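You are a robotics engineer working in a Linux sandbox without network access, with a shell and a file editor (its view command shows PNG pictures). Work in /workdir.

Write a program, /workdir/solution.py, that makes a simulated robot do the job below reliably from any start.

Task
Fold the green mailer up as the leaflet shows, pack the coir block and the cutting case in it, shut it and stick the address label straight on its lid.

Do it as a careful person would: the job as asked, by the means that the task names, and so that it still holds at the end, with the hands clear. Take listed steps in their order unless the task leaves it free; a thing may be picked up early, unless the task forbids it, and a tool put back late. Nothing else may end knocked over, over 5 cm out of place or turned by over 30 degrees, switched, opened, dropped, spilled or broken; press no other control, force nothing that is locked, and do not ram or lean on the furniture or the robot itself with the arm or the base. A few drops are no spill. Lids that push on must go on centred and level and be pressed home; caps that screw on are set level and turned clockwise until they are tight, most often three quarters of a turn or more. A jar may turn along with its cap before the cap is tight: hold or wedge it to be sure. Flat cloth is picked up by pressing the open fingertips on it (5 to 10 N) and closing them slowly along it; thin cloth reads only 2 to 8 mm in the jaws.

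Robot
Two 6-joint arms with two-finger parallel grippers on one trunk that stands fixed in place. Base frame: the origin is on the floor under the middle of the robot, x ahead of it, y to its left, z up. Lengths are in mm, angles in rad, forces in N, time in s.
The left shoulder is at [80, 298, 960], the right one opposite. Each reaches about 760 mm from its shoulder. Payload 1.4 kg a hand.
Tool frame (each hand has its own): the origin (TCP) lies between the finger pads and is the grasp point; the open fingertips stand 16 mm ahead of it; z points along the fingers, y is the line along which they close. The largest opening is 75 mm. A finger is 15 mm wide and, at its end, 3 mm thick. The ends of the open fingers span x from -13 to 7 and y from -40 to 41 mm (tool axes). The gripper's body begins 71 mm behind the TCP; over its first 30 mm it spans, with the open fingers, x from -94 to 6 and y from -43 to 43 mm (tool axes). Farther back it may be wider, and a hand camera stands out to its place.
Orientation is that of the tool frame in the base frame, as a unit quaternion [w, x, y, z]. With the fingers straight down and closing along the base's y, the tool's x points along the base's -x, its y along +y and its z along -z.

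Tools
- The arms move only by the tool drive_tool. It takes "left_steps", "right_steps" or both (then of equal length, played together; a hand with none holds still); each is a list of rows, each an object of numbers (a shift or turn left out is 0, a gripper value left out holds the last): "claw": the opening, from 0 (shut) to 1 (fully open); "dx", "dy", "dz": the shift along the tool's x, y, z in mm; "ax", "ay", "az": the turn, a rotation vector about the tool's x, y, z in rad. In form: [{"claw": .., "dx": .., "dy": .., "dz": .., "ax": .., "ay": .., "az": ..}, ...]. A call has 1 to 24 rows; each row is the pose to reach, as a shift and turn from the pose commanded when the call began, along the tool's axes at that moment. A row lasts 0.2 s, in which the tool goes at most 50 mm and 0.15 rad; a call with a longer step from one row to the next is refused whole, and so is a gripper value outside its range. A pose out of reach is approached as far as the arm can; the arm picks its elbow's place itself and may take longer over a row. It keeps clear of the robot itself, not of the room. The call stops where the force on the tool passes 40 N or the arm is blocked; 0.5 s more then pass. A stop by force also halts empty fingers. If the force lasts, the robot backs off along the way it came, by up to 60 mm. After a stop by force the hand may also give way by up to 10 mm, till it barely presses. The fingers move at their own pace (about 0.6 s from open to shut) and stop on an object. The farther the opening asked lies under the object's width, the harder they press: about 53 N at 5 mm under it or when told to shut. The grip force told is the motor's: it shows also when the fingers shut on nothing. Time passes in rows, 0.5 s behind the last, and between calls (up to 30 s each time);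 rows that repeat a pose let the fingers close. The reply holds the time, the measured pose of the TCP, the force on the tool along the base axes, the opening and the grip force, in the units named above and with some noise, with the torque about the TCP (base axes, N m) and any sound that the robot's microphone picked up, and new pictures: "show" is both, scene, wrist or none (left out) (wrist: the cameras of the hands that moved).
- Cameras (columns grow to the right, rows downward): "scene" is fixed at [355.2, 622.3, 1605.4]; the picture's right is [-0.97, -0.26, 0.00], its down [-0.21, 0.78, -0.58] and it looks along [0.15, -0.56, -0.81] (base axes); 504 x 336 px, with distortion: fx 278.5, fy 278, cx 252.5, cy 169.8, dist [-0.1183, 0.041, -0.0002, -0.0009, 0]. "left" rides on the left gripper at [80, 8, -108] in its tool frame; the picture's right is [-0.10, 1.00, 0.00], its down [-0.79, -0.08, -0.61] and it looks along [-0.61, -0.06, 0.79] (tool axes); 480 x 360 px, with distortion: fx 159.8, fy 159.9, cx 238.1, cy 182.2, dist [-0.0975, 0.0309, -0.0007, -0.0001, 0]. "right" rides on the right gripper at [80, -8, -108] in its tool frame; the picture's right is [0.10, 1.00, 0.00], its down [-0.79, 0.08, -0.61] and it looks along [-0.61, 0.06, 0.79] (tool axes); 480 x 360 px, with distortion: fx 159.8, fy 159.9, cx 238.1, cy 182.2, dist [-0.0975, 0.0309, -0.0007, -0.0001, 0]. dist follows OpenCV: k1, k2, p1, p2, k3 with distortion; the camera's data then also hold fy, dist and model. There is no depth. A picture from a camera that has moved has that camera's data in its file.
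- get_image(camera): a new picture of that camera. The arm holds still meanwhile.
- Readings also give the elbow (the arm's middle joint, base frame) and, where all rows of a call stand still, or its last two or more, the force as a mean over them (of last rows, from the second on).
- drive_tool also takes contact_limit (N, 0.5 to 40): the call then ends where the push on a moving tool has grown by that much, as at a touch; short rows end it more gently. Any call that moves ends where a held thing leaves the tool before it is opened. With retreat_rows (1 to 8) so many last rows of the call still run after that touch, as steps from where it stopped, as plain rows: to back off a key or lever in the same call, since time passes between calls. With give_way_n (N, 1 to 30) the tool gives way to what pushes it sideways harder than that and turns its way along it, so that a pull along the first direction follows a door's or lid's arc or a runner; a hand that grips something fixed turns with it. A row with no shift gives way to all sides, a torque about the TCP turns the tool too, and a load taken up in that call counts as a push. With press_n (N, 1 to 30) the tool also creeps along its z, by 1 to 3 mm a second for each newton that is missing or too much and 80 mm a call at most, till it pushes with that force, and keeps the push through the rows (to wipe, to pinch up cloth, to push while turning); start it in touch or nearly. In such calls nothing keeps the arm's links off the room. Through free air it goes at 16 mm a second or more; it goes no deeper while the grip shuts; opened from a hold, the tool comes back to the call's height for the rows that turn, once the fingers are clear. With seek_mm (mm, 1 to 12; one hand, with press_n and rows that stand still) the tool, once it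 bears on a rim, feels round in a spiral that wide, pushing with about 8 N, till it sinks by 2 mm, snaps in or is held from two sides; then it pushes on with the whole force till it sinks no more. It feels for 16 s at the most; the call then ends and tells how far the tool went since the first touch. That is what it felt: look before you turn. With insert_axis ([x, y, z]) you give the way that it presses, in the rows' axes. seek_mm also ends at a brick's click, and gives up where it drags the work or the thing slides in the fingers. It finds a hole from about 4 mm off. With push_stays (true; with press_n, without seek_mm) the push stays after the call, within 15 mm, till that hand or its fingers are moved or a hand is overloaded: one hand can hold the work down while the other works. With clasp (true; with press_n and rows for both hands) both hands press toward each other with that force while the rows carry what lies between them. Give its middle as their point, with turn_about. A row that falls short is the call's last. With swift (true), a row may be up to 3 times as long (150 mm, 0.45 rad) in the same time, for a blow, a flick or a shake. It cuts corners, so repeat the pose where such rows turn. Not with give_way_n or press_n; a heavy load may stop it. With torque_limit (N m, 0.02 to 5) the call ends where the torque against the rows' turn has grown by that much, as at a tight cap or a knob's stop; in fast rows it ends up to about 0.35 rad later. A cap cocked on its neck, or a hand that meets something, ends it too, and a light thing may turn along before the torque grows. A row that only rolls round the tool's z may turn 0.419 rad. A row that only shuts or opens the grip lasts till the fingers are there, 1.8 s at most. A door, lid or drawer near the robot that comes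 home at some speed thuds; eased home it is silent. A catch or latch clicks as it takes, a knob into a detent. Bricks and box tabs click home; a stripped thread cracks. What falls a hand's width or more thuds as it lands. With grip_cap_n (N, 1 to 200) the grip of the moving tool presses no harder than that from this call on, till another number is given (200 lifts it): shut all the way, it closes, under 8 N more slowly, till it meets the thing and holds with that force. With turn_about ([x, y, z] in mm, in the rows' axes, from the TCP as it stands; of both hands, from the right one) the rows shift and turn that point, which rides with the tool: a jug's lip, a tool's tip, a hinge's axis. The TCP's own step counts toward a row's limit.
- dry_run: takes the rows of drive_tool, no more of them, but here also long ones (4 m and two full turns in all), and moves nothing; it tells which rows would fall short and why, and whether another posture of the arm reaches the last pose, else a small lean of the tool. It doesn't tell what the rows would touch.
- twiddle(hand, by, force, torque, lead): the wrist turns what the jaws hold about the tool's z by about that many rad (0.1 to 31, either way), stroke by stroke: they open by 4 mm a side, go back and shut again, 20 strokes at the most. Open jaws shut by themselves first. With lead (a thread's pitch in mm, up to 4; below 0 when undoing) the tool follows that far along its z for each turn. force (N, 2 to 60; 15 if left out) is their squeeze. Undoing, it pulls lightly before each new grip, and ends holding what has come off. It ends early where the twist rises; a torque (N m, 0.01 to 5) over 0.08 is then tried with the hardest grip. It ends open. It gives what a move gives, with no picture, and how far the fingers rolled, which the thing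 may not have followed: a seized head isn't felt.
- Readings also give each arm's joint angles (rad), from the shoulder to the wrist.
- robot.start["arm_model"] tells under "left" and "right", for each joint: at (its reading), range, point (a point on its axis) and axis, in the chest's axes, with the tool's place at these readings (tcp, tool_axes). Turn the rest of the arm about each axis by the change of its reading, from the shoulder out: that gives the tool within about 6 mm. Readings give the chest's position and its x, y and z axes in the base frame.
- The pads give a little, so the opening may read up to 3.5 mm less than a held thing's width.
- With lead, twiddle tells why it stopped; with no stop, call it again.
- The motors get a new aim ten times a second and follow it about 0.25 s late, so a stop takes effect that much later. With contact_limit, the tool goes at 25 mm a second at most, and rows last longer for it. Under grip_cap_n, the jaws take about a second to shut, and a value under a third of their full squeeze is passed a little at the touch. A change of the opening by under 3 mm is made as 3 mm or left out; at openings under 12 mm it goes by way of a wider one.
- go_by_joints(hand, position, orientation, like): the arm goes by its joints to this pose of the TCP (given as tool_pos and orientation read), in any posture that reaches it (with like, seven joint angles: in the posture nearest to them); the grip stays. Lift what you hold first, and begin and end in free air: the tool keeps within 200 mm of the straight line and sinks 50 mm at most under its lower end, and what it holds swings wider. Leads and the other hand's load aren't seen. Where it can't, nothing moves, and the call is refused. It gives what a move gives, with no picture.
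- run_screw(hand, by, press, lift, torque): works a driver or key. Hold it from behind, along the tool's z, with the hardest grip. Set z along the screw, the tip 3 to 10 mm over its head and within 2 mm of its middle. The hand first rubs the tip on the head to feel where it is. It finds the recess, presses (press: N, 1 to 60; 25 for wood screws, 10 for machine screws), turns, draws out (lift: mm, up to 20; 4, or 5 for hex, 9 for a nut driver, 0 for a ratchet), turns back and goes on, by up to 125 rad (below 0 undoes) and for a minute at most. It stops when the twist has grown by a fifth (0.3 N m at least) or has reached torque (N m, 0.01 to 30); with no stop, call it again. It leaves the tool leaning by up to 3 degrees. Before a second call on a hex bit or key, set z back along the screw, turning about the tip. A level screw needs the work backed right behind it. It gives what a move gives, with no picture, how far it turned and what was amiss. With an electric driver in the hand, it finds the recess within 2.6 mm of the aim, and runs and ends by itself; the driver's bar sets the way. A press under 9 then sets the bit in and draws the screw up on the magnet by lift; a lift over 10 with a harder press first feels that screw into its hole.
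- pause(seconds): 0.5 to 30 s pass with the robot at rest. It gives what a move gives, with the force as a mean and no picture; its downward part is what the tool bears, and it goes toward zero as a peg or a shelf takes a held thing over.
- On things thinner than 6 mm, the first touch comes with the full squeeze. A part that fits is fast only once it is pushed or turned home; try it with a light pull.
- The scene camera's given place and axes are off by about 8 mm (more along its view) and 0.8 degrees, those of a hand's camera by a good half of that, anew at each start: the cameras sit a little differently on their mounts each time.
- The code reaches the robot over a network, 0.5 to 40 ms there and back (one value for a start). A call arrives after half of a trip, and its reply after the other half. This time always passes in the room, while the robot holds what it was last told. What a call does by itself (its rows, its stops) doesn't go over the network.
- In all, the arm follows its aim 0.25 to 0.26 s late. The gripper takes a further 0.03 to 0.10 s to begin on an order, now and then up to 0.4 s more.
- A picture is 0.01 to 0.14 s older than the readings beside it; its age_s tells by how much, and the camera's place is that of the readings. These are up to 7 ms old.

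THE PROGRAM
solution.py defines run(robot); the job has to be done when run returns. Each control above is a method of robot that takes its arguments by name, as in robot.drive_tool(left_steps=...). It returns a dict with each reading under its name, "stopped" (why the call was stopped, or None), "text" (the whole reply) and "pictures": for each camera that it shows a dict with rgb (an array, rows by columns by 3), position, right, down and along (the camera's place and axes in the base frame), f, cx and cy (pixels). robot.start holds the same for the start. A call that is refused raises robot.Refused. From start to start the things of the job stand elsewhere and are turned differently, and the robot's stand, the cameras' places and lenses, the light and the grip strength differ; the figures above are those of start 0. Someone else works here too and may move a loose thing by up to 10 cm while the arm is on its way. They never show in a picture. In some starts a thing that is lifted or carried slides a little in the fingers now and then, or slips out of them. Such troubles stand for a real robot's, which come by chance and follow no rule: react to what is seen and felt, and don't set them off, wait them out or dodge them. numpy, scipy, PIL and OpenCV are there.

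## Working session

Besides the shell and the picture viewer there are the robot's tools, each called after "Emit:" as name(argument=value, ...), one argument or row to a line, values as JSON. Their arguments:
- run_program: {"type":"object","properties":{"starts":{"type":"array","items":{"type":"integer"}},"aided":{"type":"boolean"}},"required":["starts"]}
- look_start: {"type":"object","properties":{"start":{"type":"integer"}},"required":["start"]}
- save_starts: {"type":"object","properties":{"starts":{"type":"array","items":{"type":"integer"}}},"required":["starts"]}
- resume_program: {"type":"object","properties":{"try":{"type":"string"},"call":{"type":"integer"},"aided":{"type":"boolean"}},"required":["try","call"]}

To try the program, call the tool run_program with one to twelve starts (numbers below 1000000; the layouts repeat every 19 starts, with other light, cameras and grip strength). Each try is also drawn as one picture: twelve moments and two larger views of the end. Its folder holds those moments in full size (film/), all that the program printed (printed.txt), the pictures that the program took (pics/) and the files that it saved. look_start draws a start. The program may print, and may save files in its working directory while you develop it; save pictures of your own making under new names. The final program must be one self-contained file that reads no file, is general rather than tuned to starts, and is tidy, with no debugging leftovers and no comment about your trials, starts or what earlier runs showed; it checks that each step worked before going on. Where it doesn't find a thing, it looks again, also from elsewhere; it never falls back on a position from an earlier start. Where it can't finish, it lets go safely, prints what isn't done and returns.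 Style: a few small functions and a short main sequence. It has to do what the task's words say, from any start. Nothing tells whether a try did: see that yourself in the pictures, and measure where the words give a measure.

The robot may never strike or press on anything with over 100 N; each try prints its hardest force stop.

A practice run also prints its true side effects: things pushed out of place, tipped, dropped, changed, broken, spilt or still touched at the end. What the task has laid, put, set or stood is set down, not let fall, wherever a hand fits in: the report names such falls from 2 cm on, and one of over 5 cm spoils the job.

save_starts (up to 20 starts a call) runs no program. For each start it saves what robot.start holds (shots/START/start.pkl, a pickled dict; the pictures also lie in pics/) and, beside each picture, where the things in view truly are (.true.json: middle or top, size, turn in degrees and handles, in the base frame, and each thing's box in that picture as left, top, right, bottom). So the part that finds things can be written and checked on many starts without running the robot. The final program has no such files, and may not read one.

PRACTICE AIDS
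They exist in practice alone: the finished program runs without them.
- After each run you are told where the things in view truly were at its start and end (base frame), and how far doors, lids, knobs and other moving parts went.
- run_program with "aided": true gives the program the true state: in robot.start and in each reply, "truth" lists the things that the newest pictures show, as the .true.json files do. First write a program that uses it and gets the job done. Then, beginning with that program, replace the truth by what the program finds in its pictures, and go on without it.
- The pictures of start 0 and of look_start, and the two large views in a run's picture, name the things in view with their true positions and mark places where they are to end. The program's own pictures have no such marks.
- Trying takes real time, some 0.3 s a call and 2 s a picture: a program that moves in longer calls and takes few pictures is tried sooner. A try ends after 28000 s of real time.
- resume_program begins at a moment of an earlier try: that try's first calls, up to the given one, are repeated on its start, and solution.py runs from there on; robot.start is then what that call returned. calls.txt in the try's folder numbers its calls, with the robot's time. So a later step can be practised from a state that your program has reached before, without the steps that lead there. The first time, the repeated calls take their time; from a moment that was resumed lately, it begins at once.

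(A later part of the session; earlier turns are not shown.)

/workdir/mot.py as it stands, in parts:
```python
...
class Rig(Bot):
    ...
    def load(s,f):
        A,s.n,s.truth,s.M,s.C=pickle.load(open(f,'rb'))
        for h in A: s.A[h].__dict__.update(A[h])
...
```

View /workdir/tmp/c.png

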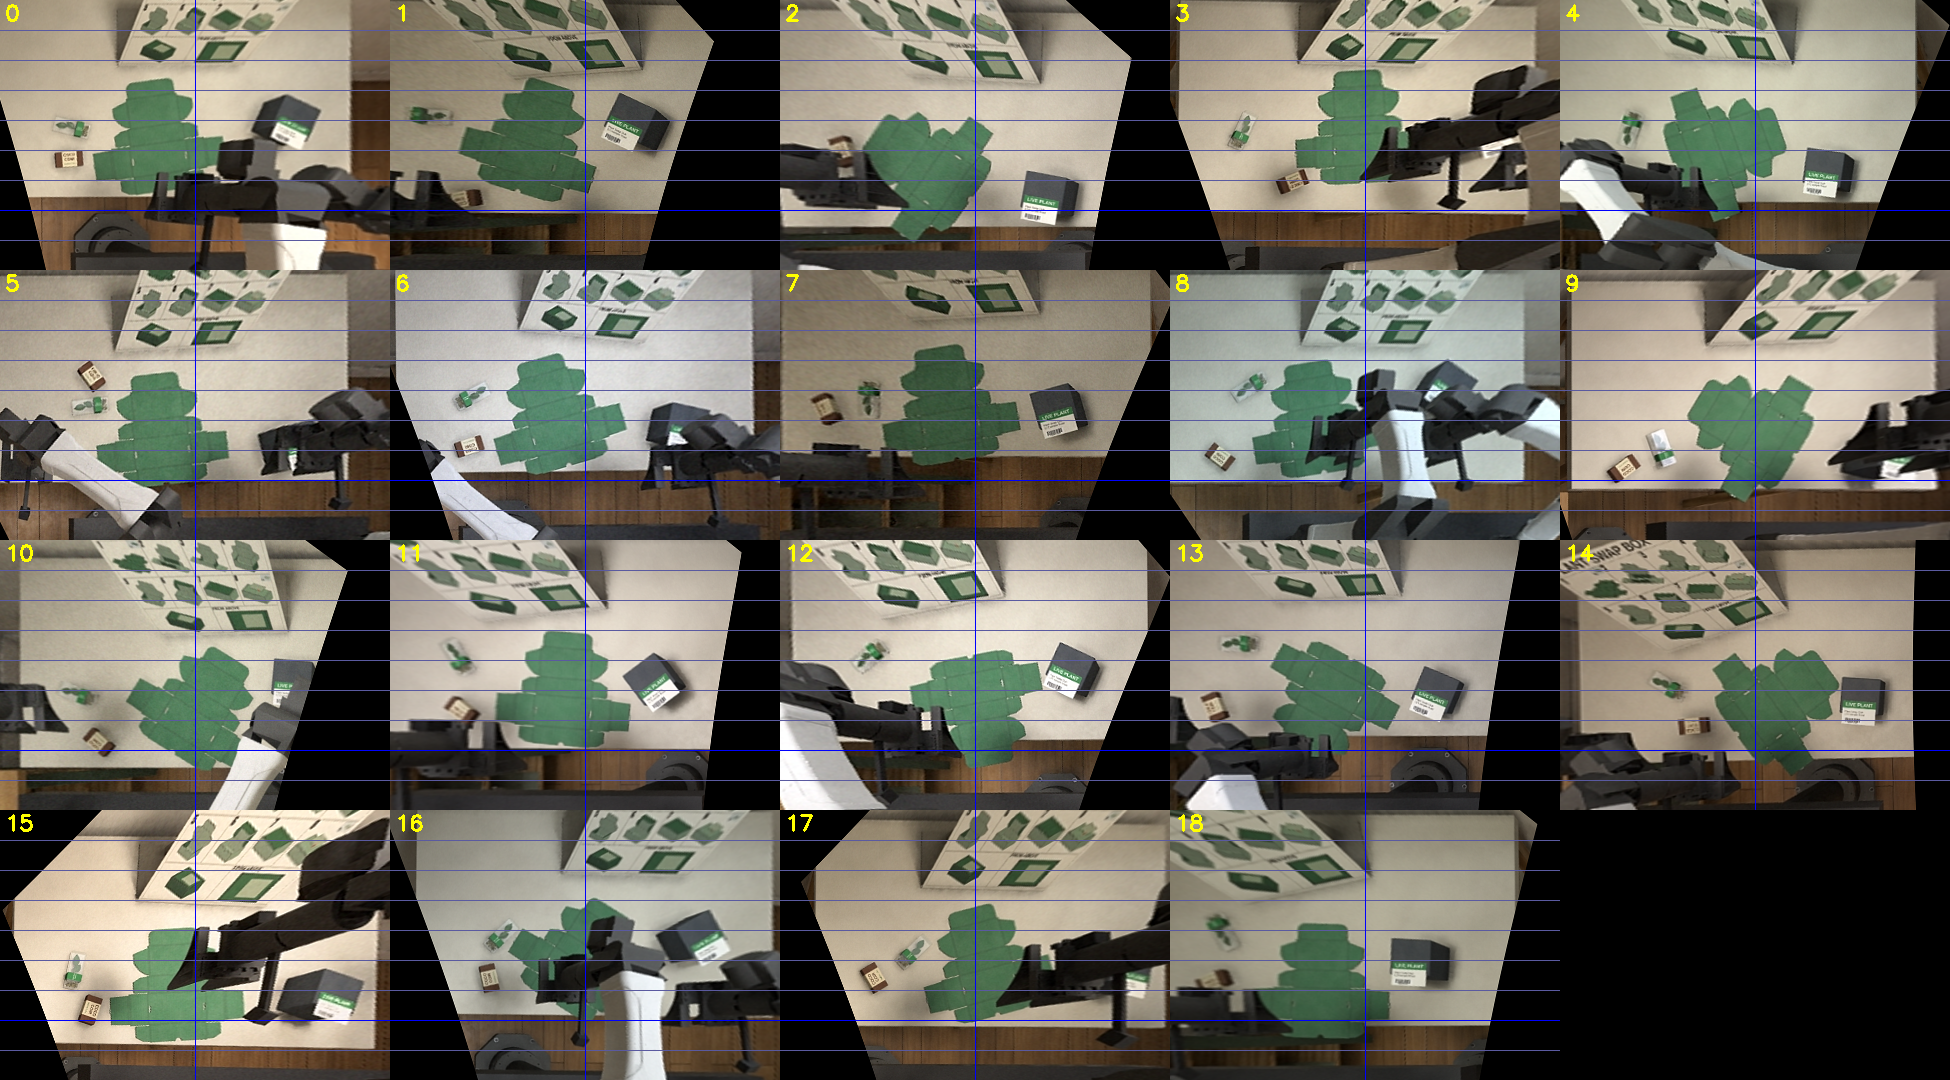

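```bash
cd /workdir; ls -la; cat lib.py; cat mot.py; cat vis.py; cat solution.py; cat sheet.py
```

```text
total 68
drwxr-xr-x  8 agent agent 4096 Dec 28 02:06 .
drwxr-xr-x 22 root  root  4096 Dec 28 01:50 ..
drwxr-xr-x  2 agent agent 4096 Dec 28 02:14 __pycache__
-rw-r--r--  1 agent agent 5444 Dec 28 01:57 lib.py
-rw-r--r--  1 agent agent 4578 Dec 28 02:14 mot.py
drwxr-xr-x  2 agent agent 4096 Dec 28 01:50 pics
drwxr-xr-x 14 agent agent 4096 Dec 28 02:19 runs
-rwxr-xr-x  1 agent agent 1168 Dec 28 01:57 sheet.py
drwxr-xr-x 21 agent agent 4096 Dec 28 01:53 shots
-rw-r--r--  1 agent agent  720 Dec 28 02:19 solution.py
drwxr-xr-x  3 agent agent 4096 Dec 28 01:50 start0
drwxr-xr-x  2 agent agent 4096 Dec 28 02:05 tmp
-rw-r--r--  1 agent agent 4348 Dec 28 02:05 vis.py
import numpy as np, pickle, sys, os, json
from scipy.spatial.transform import Rotation as Rot
np.set_printoptions(precision=1,suppress=True,linewidth=200)
def Rq(q): return Rot.from_quat([q[1],q[2],q[3],q[0]]).as_matrix()
def qR(R):
    q=Rot.from_matrix(R).as_quat(); return [float(q[3]),float(q[0]),float(q[1]),float(q[2])]
def rv(v): return Rot.from_rotvec(v).as_matrix()
def lg(R): return Rot.from_matrix(R).as_rotvec()
def Rx(a): return rv([np.radians(a),0,0])
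def Ry(a): return rv([0,np.radians(a),0])
def Rz(a): return rv([0,0,np.radians(a)])
def V(*a): return np.array(a,float)
DOWN=np.diag([-1.,1,-1])
class Kin:
    def __init__(s,m,chest=(0,0,960)):
        k=[0,1,3,4,5,6]
        s.at=np.array(m['at'])[k]; s.rng=np.array(m['range'])[k]; s.pt=np.array(m['point'])[k]+chest
        s.ax=np.array(m['axis'])[k]; s.ax/=np.linalg.norm(s.ax,axis=1)[:,None]
        s.tcp=np.array(m['tcp'])+chest; s.R=Rot.from_matrix(np.array(m['tool_axes']).T).as_matrix()
    def fk(s,q):
        R=np.eye(3); t=np.zeros(3); P=[];A=[]
        for i in range(6):
            P.append(R@s.pt[i]+t); A.append(R@s.ax[i])
            a=s.ax[i]; th=q[i]-s.at[i]; K=np.array([[0,-a[2],a[1]],[a[2],0,-a[0]],[-a[1],a[0],0]])
            r=np.eye(3)+np.sin(th)*K+(1-np.cos(th))*K@K
            t=t+R@(s.pt[i]-r@s.pt[i]); R=R@r
        return R@s.tcp+t,R@s.R,np.array(P),np.array(A)
    def ik(s,p,R,q=None):
        q=np.array(q if q is not None else [s.at[0],0.8,1.2,1.0,1.57,0.])
        for it in range(60):
            p0,R0,P,A=s.fk(q); e=np.r_[p-p0,200*lg(R@R0.T)]
            if np.linalg.norm(e)<0.1: break
            J=np.vstack([np.cross(A,p0-P).T,200*A.T])
            dq=np.linalg.solve(J.T@J+100*np.eye(6),J.T@e); dq*=min(1,0.4/abs(dq).max())
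            q=np.clip(q+dq,s.rng[:,0],s.rng[:,1])
        return q,np.linalg.norm(e)
class Bot:
    def __init__(s,robot):
        s.r=robot; s.last=robot.start; s.n=0; s.log=open('log.txt','w'); s.truth={}
        s.cmd={h:s.meas(h) for h in('left','right')}
        s.take(robot.start)
    def p(s,*a): print(*a,file=s.log,flush=True)
    def meas(s,h): return np.array(s.last[h+'_tool_pos']),Rq(s.last[h+'_orientation'])
    def take(s,r):
        if 'left_tool_pos' in r: s.last=r
        for t in r.get('truth',[]): s.truth[t['name'].replace('green mailer ','')]=t
    def call(s,name,**kw):
        r=getattr(s.r,name)(**kw); s.n+=1; s.take(r)
        extra=[l for l in r['text'].split('\n') if not l.startswith(('left_','right_','chest','time_s','pictures','truth')) and 'joints allow' not in l]
        s.extra=extra
        return r
    def angles(s,r=None):
        r=r or s.last
        return {t['name'].replace('green mailer ','').replace('right ','R').replace('left ','L'):t['now'] for t in r.get('truth',[]) if 'now' in t and abs(t['now'])>0.5}
    def path(s,paths,claw=None,step=30,rot=0.1,**kw):
        """paths: {hand:[(p,R),...]} waypoints of equal count"""
        rows={h:[] for h in paths}; cur=dict(s.cmd)
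        for i in range(len(next(iter(paths.values())))):
            n=1
            for h in paths:
                p,R=paths[h][i]; n=max(n,int(np.ceil(max(np.linalg.norm(p-cur[h][0])/step,np.linalg.norm(lg(cur[h][1].T@R))/rot))))
            for h in paths:
                p,R=paths[h][i]; p0,R0=cur[h]; w=lg(R0.T@R)
                rows[h]+=[(p0+(p-p0)*(k+1)/n,R0@rv(w*(k+1)/n)) for k in range(n)]; cur[h]=(np.array(p,float),R)
        N=len(next(iter(rows.values())))
        for a in range(0,N,24):
            k=dict(kw)
            if a+24<N: k.pop('show',None)
            for h in paths:
                p0,R0=s.cmd[h]
                k[h+'_steps']=[dict(zip(('dx','dy','dz','ax','ay','az'),map(float,np.r_[R0.T@(p-p0),lg(R0.T@R)]))) for p,R in rows[h][a:a+24]]
                c=claw.get(h) if isinstance(claw,dict) else claw
                if c is not None: k[h+'_steps'][0]['claw']=c
            r=s.call('drive_tool',**k)
            for h in paths:
                if r['stopped']:
                    pts=[s.cmd[h]]+rows[h][a:a+24]; m=s.meas(h)[0]; best=None
                    for (p0,R0),(p1,R1) in zip(pts,pts[1:]):
                        d=p1-p0; f=np.clip((m-p0)@d/max(d@d,1e-6),0,1); c=p0+f*d
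                        if best is None or np.linalg.norm(c-m)<best[0]: best=(np.linalg.norm(c-m),c,R0@rv(f*lg(R0.T@R1)))
                    s.cmd[h]=best[1:]
                else: s.cmd[h]=rows[h][a:a+24][-1]
                s.p(s.n,h[0],'cmd',s.cmd[h][0],'d',s.meas(h)[0]-s.cmd[h][0],'r',np.degrees(lg(s.meas(h)[1]@s.cmd[h][1].T)),'F',np.array(r[h+'_contact_force']),'w',r[h+'_width'],s.angles(r) if 'show' in k else '',*[e[:150] for e in s.extra])
            if r['stopped']: break
        return r
    def go(s,h,p,R=None,**kw): return s.path({h:[(np.array(p,float),s.cmd[h][1] if R is None else R)]},**kw)
    def by(s,h,d,**kw): return s.go(h,s.cmd[h][0]+d,**kw)
    def settle(s,h,p,R=None,tol=1.0,n=4,mask=(1,1,1),**kw):
        for i in range(n):
            e=(p-s.meas(h)[0])*mask
            if np.linalg.norm(e)<tol: break
            Rn=s.cmd[h][1] if R is None else R@s.meas(h)[1].T@s.cmd[h][1]
            s.go(h,s.cmd[h][0]+e,Rn,**kw)
    def pic(s,c):
        r=s.call('get_image',camera=c); s.p(s.n,'pic',c,s.angles(r)); return r['pictures'][c]
    def save(s,name='state'):
        pickle.dump((s.cmd,s.n,s.truth),open(name+'.pkl','wb')); s.p('SAVED',name,s.n)
    def load(s,f):
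        s.cmd,s.n,s.truth=pickle.load(open(f,'rb'))
from lib import *
J6=[0,1,3,4,5,6]
LAG=V(4,14,10,11,8,9)/1000
TIP=V(0,0,16)
def tool(z,x):
    z=np.array(z,float); z/=np.linalg.norm(z); x=np.array(x,float); x-=z*(x@z); x/=np.linalg.norm(x); return np.array([x,np.cross(z,x),z]).T
class Arm:
    def __init__(s,h,st):
        s.h=h; s.pt=TIP; s.k=Kin(st['arm_model'][h]); s.off=np.zeros(6); s.B=np.eye(3); s.t=np.zeros(3); s.read(st); s.qc=s.q.copy(); s.qd=s.q.copy(); s.dir=np.zeros(6); s.bias=np.zeros(6); s.goal=s.tip()
    def read(s,r):
        s.q=s.k.ik(np.array(r[s.h+'_tool_pos']),Rq(r[s.h+'_orientation']),np.array(r[s.h+'_joint angles'])[J6])[0]
        s.width=r[s.h+'_width']; s.F=np.array(r[s.h+'_contact_force'])
    def tip(s,q=None):
        p,R=s.k.fk((s.q if q is None else q)+s.off)[:2]; return s.B@(p+R@s.pt)+s.t,s.B@R
    def use(s,*pt):
        pt=V(*pt); s.goal=(s.goal[0]+s.goal[1]@(pt-s.pt),s.goal[1]); s.pt=pt
    def solve(s,p,R,q=None):
        q,e=s.k.ik(s.B.T@(p-R@s.pt-s.t),s.B.T@R,(s.qd if q is None else q)+s.off)
        if e>1: raise RuntimeError(f'{s.h} cannot reach {p} {q*57.3} {e}')
        return q-s.off
class Rig(Bot):
    def __init__(s,robot):
        super().__init__(robot); s.A={h:Arm(h,robot.start) for h in('left','right')}; s.L,s.R=s.A['left'],s.A['right']
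    def take(s,r):
        super().take(r)
        if hasattr(s,'A') and 'left_tool_pos' in r:
            for a in s.A.values(): a.read(r)
    def play(s,qs,claw=None,tag='',**kw):
        """qs: {arm:[q_des...]}"""
        N=len(next(iter(qs.values())))
        for i0 in range(0,N,24):
            k=dict(kw); cmds={}
            if i0+24<N: k.pop('show',None)
            for a,Q in qs.items():
                p0,R0=a.k.fk(a.qc)[:2]; rows=[]; cmds[a]=[]
                for q in Q[i0:i0+24]:
                    a.dir=np.clip(a.dir+(q-a.qd)/0.002,-1,1); a.qd=q; qc=q+LAG*a.dir+a.bias; cmds[a].append(qc)
                    p,R=a.k.fk(qc)[:2]; rows.append(dict(zip(('dx','dy','dz','ax','ay','az'),map(float,np.r_[R0.T@(p-p0),lg(R0.T@R)]))))
                c=claw.get(a) if isinstance(claw,dict) else claw
                if c is not None: rows[0]['claw']=float(c)
                k[a.h+'_steps']=rows
            r=s.call('drive_tool',**k)
            for a in qs:
                a.qc=cmds[a][-1]
                if r['stopped']: a.qc=a.q.copy(); a.qd=a.q.copy(); a.goal=a.tip()
                p,R=a.tip(); g=a.goal
                s.p(s.n,tag,a.h[0],'goal',s.loc(g[0]),'d',s.M.T@(p-g[0]),'dq',((a.q-a.qd)*1000).round().astype(int),'F',s.M.T@a.F,'w',a.width,s.angles(r) if 'show' in k else '',*[e[:150] for e in s.extra])
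            if r['stopped']: break
        return r
    M=np.eye(3); C=np.zeros(3)
    def loc(s,p): return s.M.T@(p-s.C)
    def P(s,*a): return s.C+s.M@V(*a)
    def move(s,paths,step=25,rot=0.09,**kw):
        qs={a:[] for a in paths}
        for i in range(len(next(iter(paths.values())))):
            n=1; W={}
            for a in paths:
                w=paths[a][i]; p,R=w if isinstance(w,tuple) else (w,a.goal[1]); W[a]=(p,R)
                n=max(n,int(np.ceil(max(np.linalg.norm(p-a.goal[0])/step,np.linalg.norm(lg(a.goal[1].T@R))/rot))))
            for a,(p,R) in W.items():
                p0,R0=a.goal; w=lg(R0.T@R)
                for k in range(n): qs[a].append(a.solve(p0+(p-p0)*(k+1)/n,R0@rv(w*(k+1)/n),qs[a][-1] if qs[a] else None))
                a.goal=(np.array(p,float),R)
        return s.play(qs,**kw)
    def go(s,a,p,R=None,**kw): return s.move({a:[(p,a.goal[1] if R is None else R)]},**kw)
    def by(s,a,*d,**kw): return s.go(a,a.goal[0]+s.M@V(*d),**kw)
    def settle(s,a,tol=0.8,n=3,**kw):
        for i in range(n):
            if np.linalg.norm(a.tip()[0]-a.goal[0])<tol: break
            e=a.qd-a.q; big=abs(e)>0.001
            same=np.sign(e)==np.sign(a.dir)
            a.bias=a.bias+np.where(big&same,e*0.8,0); a.dir=np.where(big,np.where(same,a.dir,0.7*np.sign(e)),a.dir)
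            s.play({a:[a.qd]},tag='settle',**kw)
    def save(s,name='state'):
        pickle.dump(({h:a.__dict__ for h,a in s.A.items()},s.n,s.truth,s.M,s.C),open(name+'.pkl','wb')); s.p('SAVED',name,s.n)
    def load(s,f):
        A,s.n,s.truth,s.M,s.C=pickle.load(open(f,'rb'))
        for h in A: s.A[h].__dict__.update(A[h])
def start0(b):
    b.L.off=V(16.1,2.2,-2.5,26.6,42.9,-73.8)/1000; b.R.off=V(-4.1,11.3,-6.8,32,21.9,40.5)/1000
    for a,x in ((b.L,V(5.4,-2.5,-1.3,3.9,2.8,0.2)),(b.R,V(2.3,1.3,-0.3,-4,0,4.2))):
        a.B=rv(x[3:]/1000); a.t=V(463,121,735)+x[:3]-a.B@V(463,121,735)
    b.M=Rz(7.6); b.C=V(463,121,735)
    for a in b.A.values(): a.goal=a.tip()
import numpy as np, cv2, json
from lib import *
def load(path):
    c=json.load(open(path+'.json')); c['rgb']=cv2.imread(path+'.png')[:,:,::-1].copy(); return c
def campose(c):
    R=np.array([c['right'],c['down'],c['along']],float).T
    return np.array(c['position'],float),Rot.from_matrix(R).as_matrix()
def proj(c,X,pose=None):
    p,R=pose or campose(c); Y=(np.asarray(X,float)-p)@R
    z=np.maximum(Y[...,2],1e-3); x=Y[...,0]/z; y=Y[...,1]/z; k1,k2,p1,p2,k3=c['dist']; r2=x*x+y*y
    g=1+k1*r2+k2*r2*r2
    return np.stack([c['f']*(x*g+2*p1*x*y+p2*(r2+2*x*x))+c['cx'],c['fy']*(y*g+p1*(r2+2*y*y)+2*p2*x*y)+c['cy']],-1)
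def rays(c,px,pose=None):
    p,R=pose or campose(c); px=np.asarray(px,float); xd=(px[...,0]-c['cx'])/c['f']; yd=(px[...,1]-c['cy'])/c['fy']
    k1,k2,p1,p2,k3=c['dist']; rd=np.hypot(xd,yd)+1e-9; x,y=xd,yd
    for i in range(8):
        r2=x*x+y*y; xx=xd-(2*p1*x*y+p2*(r2+2*x*x)); yy=yd-(p1*(r2+2*y*y)+2*p2*x*y); rd=np.hypot(xx,yy)+1e-9; r=np.sqrt(r2)+1e-9
        r=r-(r*(1+k1*r*r+k2*r**4)-rd)/(1+3*k1*r*r+5*k2*r**4); x=xx*r/rd; y=yy*r/rd
    return np.stack([x,y,np.ones_like(x)],-1)@R.T
def onplane(c,px,z,pose=None):
    p,R=pose or campose(c); d=rays(c,px,(p,R)); return p+d*((z-p[2])/d[...,2])[...,None]
def rectify(c,o,M,ur,vr,s,pose=None):
    u,v=np.meshgrid(np.arange(ur[0],ur[1],1/s),np.arange(vr[1],vr[0],-1/s))
    X=o+u[...,None]*M[:,0]+v[...,None]*M[:,1]; px=proj(c,X,pose).astype(np.float32)
    return cv2.remap(c['rgb'],px[...,0],px[...,1],cv2.INTER_CUBIC)
from scipy.ndimage import map_coordinates
from scipy.optimize import least_squares
def greenness(rgb):
    f=rgb.astype(np.float32); return (f[...,1]-np.maximum(f[...,0],f[...,2]))/(f[...,1]+15)
def sample(img,px):
    px=px.astype(np.float32); sh=px.shape[:-1]
    o=cv2.remap(img,px[...,0].reshape(sh[0],-1),px[...,1].reshape(sh[0],-1),cv2.INTER_LINEAR,borderMode=cv2.BORDER_REPLICATE)
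    return o.reshape(sh+img.shape[2:])
def find_edges(c,px,n,reach):
    """offset along n (px) of the nearest green-to-pale edge"""
    f=c['rgb'].astype(np.float32); t=np.arange(-reach-3,reach+3.1,0.5)
    prof=sample(f,px[:,None]+n[:,None]*t[None,:,None]); g=greenness(prof); br=prof[...,0]
    a,b=slice(0,-10),slice(10,None)
    ok=(g[:,a]>0.13)&(g[:,b]<0.09)&(br[:,b]>1.25*br[:,a])
    grad=np.gradient(br,axis=1)[:,5:-5]
    sc=np.where(ok,grad,0)*np.exp(-0.5*(t[5:-5]/(reach+1))**2); k=sc.argmax(1); i=np.arange(len(px))
    k=np.clip(k,1,sc.shape[1]-2); y0,y1,y2=grad[i,k-1],grad[i,k],grad[i,k+1]
    off=t[5:-5][k]+0.5*np.clip(0.5*(y0-y2)/np.minimum(y0-2*y1+y2,-1e-3),-1,1)
    h,w=f.shape[:2]
    return off,(sc.max(1)>1)&(px[:,0]>3)&(px[:,0]<w-4)&(px[:,1]>3)&(px[:,1]<h-4)
HALF=[[(-98.6,0),(-103.4,8.5),(-110,10.5),(-110,93)],[(-108,93),(-106.3,116),(-92.3,140),(-58,140)],[(-53,143),(-53,155.5)],[(-49.2,157),(-46,219),(-10,219)],
 [(10,219),(46,219),(49.2,157)],[(53,155.5),(53,143)],[(58,140),(92.3,140),(106.3,116),(107.5,100)],[(116,97),(118.6,103.4),(131.7,118.3),(154.3,134.3),(186,134.3),(202.2,88)],
 [(212,80),(241.7,80),(250.7,77.6),(258.6,71),(263,60),(263,0)]]
def outline(step=4):
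    P=[];N=[]
    for H in HALF:
        H=np.array(H,float)
        for a,b in zip(H,H[1:]):
            L=np.linalg.norm(b-a); n=max(1,int(L/step)); t=(np.arange(n)+.5)/n; d=(b-a)/L
            P.append(a+t[:,None]*(b-a)); N.append(np.tile([-d[1],d[0]],(n,1)))
    P=np.vstack(P);N=np.vstack(N); P=np.vstack([P,P*[1,-1]]);N=np.vstack([N,N*[1,-1]])
    return np.c_[P,np.full(len(P),3.)],np.c_[N,np.zeros(len(N))]
def upd(po,x): return po[0]+x[:3],rv(x[3:]/200)@po[1]
def meas(c,po,P,N,reach):
    px=proj(c,P,po); t=proj(c,P+np.cross([0,0,1],N)*0.5,po)-px; n=np.c_[t[:,1],-t[:,0]]; n/=np.linalg.norm(n,axis=1)[:,None]+1e-9
    n*=np.sign(((proj(c,P+N*0.5,po)-px)*n).sum(1))[:,None]
    off,ok=find_edges(c,px,n,reach); ok&=((P-po[0])@po[1])[:,2]>30
    return px+n*off[:,None],n,ok
def fit_flat(c,po,P=None,N=None,reaches=(20,20,12,12,8,5,3,2)):
    if P is None: P,N=outline()
    p0=po
    for reach in reaches:
        q,n,ok=meas(c,po,P,N,reach)
        def f(x):
            u=upd(po,x); return np.r_[((proj(c,P[ok],u)-q[ok])*n[ok]).sum(1),(u[0]-p0[0])*0.02*reach,lg(u[1]@p0[1].T)*200*0.01*reach]
        r=least_squares(f,np.zeros(6),loss='soft_l1',f_scale=reach/8,max_nfev=10)
        po=upd(po,r.x)
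    return po,ok.sum(),np.median(abs(r.fun))
import sys
sys.path.insert(0,'/workdir')
from mot import *
def run(robot):
    b=Rig(robot); b.load('/workdir/runs/011_start0/state.pkl'); L,R,P,M=b.L,b.R,b.P,b.M
    arc=lambda a,r,u=0: P(u,-161.7-r*np.cos(np.radians(a)),2+r*np.sin(np.radians(a)))
    T=lambda t: M@Rx(t)@Ry(-20)@DOWN
    R.use(0,0,16)
    b.go(R,P(0,-215,90),T(40),claw=0)
    b.move({R:[P(0,-225,25),arc(28,45)]})
    def fold(a,hold=0):
        angs=list(range(50,a,15))+[a]
        b.move({R:[(arc(x,42),T(min(45,max(10,150-x)))) for x in angs]},step=12,show='wrist')
        b.move({R:[(arc(x,45),T(min(45,max(10,150-x)))) for x in angs[::-1][1:]+[35]]},step=12,show='wrist')
    fold(145); fold(160); fold(175); fold(190); fold(210)
    b.save()
#!/usr/bin/env python3
"""sheet.py RUN cam [cols] [scale] [from] [to] [crop x0 y0 x1 y1] -> tmp/c.png"""
import sys,glob,cv2,numpy as np,os
run=sorted(glob.glob(f'/workdir/runs/{sys.argv[1]}*'))[-1] if sys.argv[1]!='last' else max(glob.glob('/workdir/runs/*'),key=lambda p:int(os.path.basename(p).split('_')[0]))
cam=sys.argv[2]; a=sys.argv[3:]
cols=int(a[0]) if a else 4; sc=float(a[1]) if len(a)>1 else 0.7
lo=int(a[2]) if len(a)>2 else 0; hi=int(a[3]) if len(a)>3 else 9999
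fs=[f for f in sorted(glob.glob(run+'/pics/*.png')) if any(c in os.path.basename(f) for c in cam.split(',')) and lo<=int(os.path.basename(f).split('_')[0])<=hi]
ims=[]
for f in fs:
    im=cv2.imread(f)
    if len(a)>4: x0,y0,x1,y1=map(int,a[4:8]); im=im[y0:y1,x0:x1]
    else: im=cv2.copyMakeBorder(im,0,360-im.shape[0],0,504-im.shape[1],0)
    im=cv2.resize(im,None,fx=sc,fy=sc,interpolation=cv2.INTER_AREA if sc<1 else cv2.INTER_CUBIC)
    cv2.putText(im,os.path.basename(f)[:-4],(3,14),0,0.5,(0,255,255),1); ims.append(im)
while len(ims)%cols: ims.append(ims[0]*0)
cv2.imwrite('/workdir/tmp/c.png',np.vstack([np.hstack(ims[i:i+cols]) for i in range(0,len(ims),cols)]))
print(run,len(fs))
```

View /workdir/start0/pics/000_scene.png

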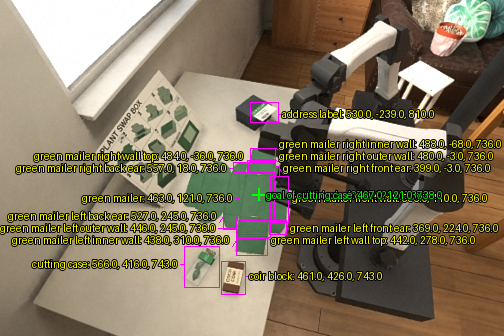

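```bash
cd /workdir; ls runs/013_start0 runs/013_start0/* | head -60; cat runs/013_start0/log.txt | tail -20; python3 -c "
import json
t=json.load(open('shots/0/pics/000_scene.true.json'))
for x in (t if isinstance(t,list) else t['things']): print(x)
"; nproc; free -g; python3 -c "import mujoco" 
```

```text
runs/013_start0/calls.txt
runs/013_start0/film.png
runs/013_start0/log.txt
runs/013_start0/printed.txt
runs/013_start0/solution.py
runs/013_start0/state.pkl

runs/013_start0:
calls.txt
film
film.png
log.txt
pics
printed.txt
solution.py
state.pkl

runs/013_start0/film:
00_48s.png
01_54s.png
02_54s.png
03_60s.png
04_60s.png
05_67s.png
06_67s.png
07_73s.png
08_73s.png
09_81s.png
10_81s.png
11_85s.png

runs/013_start0/pics:
045_right.json
045_right.png
048_right.json
048_right.png
050_right.json
050_right.png
051_right.json
051_right.png
053_right.json
053_right.png
054_right.json
054_right.png
056_right.json
056_right.png
057_right.json
057_right.png
059_right.json
059_right.png
060_right.json
060_right.png
062_right.json
062_right.png
35  r goal [   0. -215.   90.] d [-1.8 -1.7 -2.1] dq [-3  1  6  1  0 -5] F [ 5.5 -0.4 -1.5] w 0.0 
36  r goal [  -0.  -201.4   23.1] d [-1.7 -0.6  0.5] dq [-1 -7 13 -9  0  4] F [3.7 0.2 0.1] w 0.0 
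37  r goal [  -0.  -127.3   26.1] d [  1.4 -12.6  -1.5] dq [-11   0  -1  18  35  -7] F [-8.2 -6.1  1.6] w 0.0 {'Rinner wall': 117.9, 'Rwall top': 21.3, 'Router wall': 1.0}
38  r goal [  -0.  -198.6   27.8] d [-4.6  0.  -3.2] dq [ 1  3  6  8 -1 -2] F [-3.4  1.3  2.2] w 0.0 {'Rinner wall': 59.6, 'Rwall top': 9.3, 'Router wall': 0.9}
39  r goal [  -0.  -122.2   16.4] d [ 0.  -9.1  0.1] dq [-7 -4  1 19 24 -3] F [-4.2 -4.9  1.9] w 0.0 {'Rinner wall': 141.6, 'Rwall top': 18.6}
40  r goal [  -0.  -198.6   27.8] d [-2.8 -1.8 -4. ] dq [-3  3 10 -6  2 -7] F [ 2.3  0.7 -0.2] w 0.0 {'Rinner wall': 72.2, 'Rwall top': 9.3, 'Router wall': 1.0}
41  r goal [   0.  -119.9    5.7] d [-1.1 -6.1  4.3] dq [ -4 -13   2  23  14  -4] F [-4.7 -3.9  4. ] w 0.0 {'Rinner wall': 154.2, 'Rwall top': 19.6}
42  r goal [  -0.  -198.6   27.8] d [-1.7 -0.3 -1.7] dq [ 0  0  8 -5  3  4] F [-3.1 -0.4  1.1] w 0.0 {'Rinner wall': 80.3, 'Rwall top': 9.4, 'Router wall': 0.8}
43  r goal [  -0.  -120.3   -5.3] d [-0.6 -4.3 11.5] dq [ -2 -27  -2  38  13  -2] F [-2.8 -2.1  6.6] w 0.0 {'Rinner wall': 154.1, 'Rwall top': 25.8}
44  r goal [  -0.  -198.6   27.8] d [-0.7 -1.  -1.4] dq [-1 -1  8 -9  5  0] F [-4.3  1.   2.4] w 0.0 {'Rinner wall': 85.5, 'Rwall top': 10.4}
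45  r goal [  -0.  -125.3  -19. ] d [ 0.4 -0.6 24. ] dq [ -6 -47 -17  69 -13  -6] F [-1.3 -1.3 13.8] w 0.0 {'Rinner wall': 154.1, 'Rwall top': 25.9}
46  r goal [  -0.  -198.6   27.8] d [-0.3  0.4 -0.9] dq [  3  -2   9 -13   7   4] F [-4.2  0.4  2.1] w 0.0 {'Rinner wall': 88.8, 'Rwall top': 11.1}
SAVED state 46
{'name': 'green mailer', 'centre': [463.0, 121.0, 736.0], 'size': [191.0, 103.0, 3.0], 'yaw': -82.0, 'tilt': 0, 'foot_top_z': [735.0, 738.0], 'box': [239, 172, 274, 220]}
{'name': 'coir block', 'centre': [461.0, 426.0, 743.0], 'size': [90.0, 50.0, 17.0], 'yaw': -86.0, 'tilt': 0, 'foot_top_z': [735.0, 752.0], 'box': [221, 261, 245, 294]}
{'name': 'green mailer inside', 'top': [467.0, 121.0, 738.0], 'size': [147.0, 76.0], 'yaw': -82.0}
{'name': 'cutting case', 'centre': [566.0, 416.0, 743.0], 'size': [120.0, 48.0, 17.0], 'yaw': 76.0, 'tilt': 0, 'foot_top_z': [735.0, 752.0], 'box': [184, 246, 219, 287]}
{'name': 'address label', 'centre': [530.0, -239.0, 810.0], 'size': [100.0, 70.0, 0.0], 'yaw': -115.0, 'tilt': 0, 'foot_top_z': [810.0, 811.0], 'box': [250, 102, 278, 122]}
{'name': 'green mailer right front ear', 'centre': [399.0, -3.0, 736.0], 'handles': [[405.0, -20.0, 736.0]], 'moves': 'turns', 'axis': [-0.99, -0.13, 0.0], 'pivot': [394.0, 19.0, 736.0], 'now': -0.0, 'shut_open': [90.0, 0.0], 'box': [275, 166, 279, 176]}
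{'name': 'green mailer front wall', 'centre': [383.0, 110.0, 736.0], 'moves': 'turns', 'axis': [-0.13, 0.99, 0.0], 'pivot': [412.0, 114.0, 736.0], 'now': 0.0, 'shut_open': [90.0, 0.0], 'box': [270, 176, 288, 222]}
{'name': 'green mailer right outer wall', 'centre': [480.0, -3.0, 736.0], 'moves': 'turns', 'axis': [-0.99, -0.13, 0.0], 'pivot': [476.0, 26.0, 736.0], 'now': -0.0, 'shut_open': [90.0, 0.0], 'box': [247, 160, 275, 175]}
{'name': 'green mailer left front ear', 'centre': [369.0, 224.0, 736.0], 'handles': [[371.0, 242.0, 736.0]], 'moves': 'turns', 'axis': [0.99, 0.13, 0.0], 'pivot': [370.0, 202.0, 736.0], 'now': -0.0, 'shut_open': [90.0, 0.0], 'box': [269, 220, 286, 234]}
{'name': 'green mailer right wall top', 'centre': [484.0, -36.0, 736.0], 'moves': 'turns', 'axis': [-0.99, -0.13, 0.0], 'pivot': [484.0, -32.0, 736.0], 'now': -0.0, 'shut_open': [90.0, 0.0], 'box': [250, 159, 274, 163]}
{'name': 'green mailer right inner wall', 'centre': [488.0, -68.0, 736.0], 'handles': [[491.0, -89.0, 736.0]], 'moves': 'turns', 'axis': [-0.99, -0.13, 0.0], 'pivot': [484.0, -39.0, 736.0], 'now': -0.0, 'shut_open': [90.0, 0.0], 'box': [250, 148, 275, 162]}
{'name': 'green mailer left wall top', 'centre': [442.0, 278.0, 736.0], 'moves': 'turns', 'axis': [0.99, 0.13, 0.0], 'pivot': [443.0, 274.0, 736.0], 'now': -0.0, 'shut_open': [90.0, 0.0], 'box': [237, 233, 267, 238]}
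{'name': 'green mailer left inner wall', 'centre': [438.0, 310.0, 736.0], 'handles': [[435.0, 331.0, 736.0]], 'moves': 'turns', 'axis': [0.99, 0.13, 0.0], 'pivot': [442.0, 281.0, 736.0], 'now': -0.0, 'shut_open': [90.0, 0.0], 'box': [236, 235, 267, 255]}
{'name': 'green mailer left outer wall', 'centre': [446.0, 245.0, 736.0], 'moves': 'turns', 'axis': [0.99, 0.13, 0.0], 'pivot': [450.0, 216.0, 736.0], 'now': -0.0, 'shut_open': [90.0, 0.0], 'box': [236, 217, 270, 237]}
{'name': 'green mailer right back ear', 'centre': [557.0, 18.0, 736.0], 'handles': [[556.0, 0.0, 736.0]], 'moves': 'turns', 'axis': [-0.99, -0.13, 0.0], 'pivot': [556.0, 40.0, 736.0], 'now': 0.0, 'shut_open': [90.0, 0.0], 'box': [233, 162, 248, 172]}
{'name': 'green mailer left back ear', 'centre': [527.0, 245.0, 736.0], 'handles': [[521.0, 262.0, 736.0]], 'moves': 'turns', 'axis': [0.99, 0.13, 0.0], 'pivot': [532.0, 223.0, 736.0], 'now': 0.0, 'shut_open': [90.0, 0.0], 'box': [223, 215, 239, 229]}
2
               total        used        free      shared  buff/cache   available
Mem:               3           0           3           0           0           3
Swap:              0           0           0
```

```bash
cd /workdir; python3 -c "import mujoco; print(mujoco.__version__)" 2>&1 | tail -1; python3 --version; ls tmp pics; python3 -c "
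import pickle
s=pickle.load(open('shots/0/start.pkl','rb'))
print(s.keys()); print(s['text']); print(s['arm_model'])
"
```

```text
3.10.0
Python 3.13.15
pics:

tmp:
a.png
b.png
ba.py
c.png
cal.pkl
t.py
t2.py
dict_keys(['stopped', 'text', 'time_s', 'left_tool_pos', 'left_orientation', 'left_contact_force', 'left_wrist_torque', 'left_width', 'left_grasp_force', 'left_joint angles', 'left_elbow', 'right_tool_pos', 'right_orientation', 'right_contact_force', 'right_wrist_torque', 'right_width', 'right_grasp_force', 'right_joint angles', 'right_elbow', 'chest position', 'chest axes', 'pictures', 'arm_model'])
time_s: 0.0
left_tool_pos: [292.7, 268.4, 1018.4]
left_orientation: [0.003, 0.001, 1.0, 0.007]
left_contact_force: [0.4, -0.2, 0.7]
left_wrist_torque: [0.06, -0.01, -0.01]
left_width: 74.9
left_grasp_force: 0.1
left_joint angles: [0.122, 0.028, 0.0, 1.644, 1.464, 1.585, 0.12]
left_elbow: [86.9, 297.0, 1223.8]
right_tool_pos: [273.1, -13.0, 950.3]
right_orientation: [0.003, -0.003, 1.0, 0.002]
right_contact_force: [-0.5, 0.5, 0.0]
right_wrist_torque: [-0.03, -0.01, -0.01]
right_width: 74.9
right_grasp_force: 0.1
right_joint angles: [0.841, 0.438, 0.0, 1.405, 1.292, 1.571, 0.836]
right_elbow: [147.9, -202.2, 1199.0]
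chest position: [-0.2, 0.1, 960.0]
chest axes: [[1.0, -0.0004, 0.0], [0.0004, 1.0, 0.0], [0.0, 0.0, 1.0]]
{'left': {'at': [0.12182, 0.0274, 0.0, 1.6441, 1.46416, 1.58476, 0.12025], 'range': [[-2.58309, 3.01942], [-1.53589, 2.05949], [0.0, 0.0], [0.03491, 3.05433], [-1.53589, 1.53589], [0.03491, 3.10669], [-2.05949, 2.05949]], 'point': [[60.0, 300.0, -40.9], [79.8, 297.5, 0.0], [79.8, 297.5, 0.0], [87.0, 296.7, 263.9], [335.0, 266.3, 299.0], [374.6, 261.5, 225.2], [335.7, 266.8, 189.7]], 'axis': [[0.0, 0.0, -1.0], [0.1214, 0.9926, 0.0], [0.0, 0.0, 0.0], [0.1214, 0.9926, 0.0], [0.1214, 0.9926, 0.0], [0.9926, -0.1214, 0.0061], [-0.0077, -0.0132, 0.9999]], 'slides': [False, False, False, False, False, False, False], 'tcp': [292.7, 268.6, 58.4], 'tool_axes': [[-1.0, 0.0015, -0.0077], [0.0014, 0.9999, 0.0132], [0.0077, 0.0132, -0.9999]]}, 'right': {'at': [0.8409, 0.43808, 0.0, 1.40534, 1.29189, 1.57149, 0.83549], 'range': [[-2.58309, 3.01942], [-1.53589, 2.05949], [0.0, 0.0], [0.03491, 3.05433], [-1.53589, 1.53589], [0.03491, 3.10669], [-2.05949, 2.05949]], 'point': [[60.0, -300.0, -40.9], [73.3, -285.1, 0.0], [73.3, -285.1, 0.0], [148.0, -201.6, 239.1], [316.1, -13.7, 230.9], [342.7, 16.0, 157.2], [316.6, -13.2, 121.6]], 'axis': [[0.0, 0.0, 1.0], [-0.7453, 0.6667, 0.0], [0.0, 0.0, 0.0], [-0.7453, 0.6667, 0.0], [-0.7453, 0.6667, 0.0], [-0.6667, -0.7453, -0.0064], [0.0047, 0.0043, -1.0]], 'slides': [False, False, False, False, False, False, False], 'tcp': [273.2, -12.9, -9.6], 'tool_axes': [[-1.0, -0.0054, -0.0048], [-0.0055, 1.0, 0.0043], [0.0047, 0.0043, -1.0]]}}
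```

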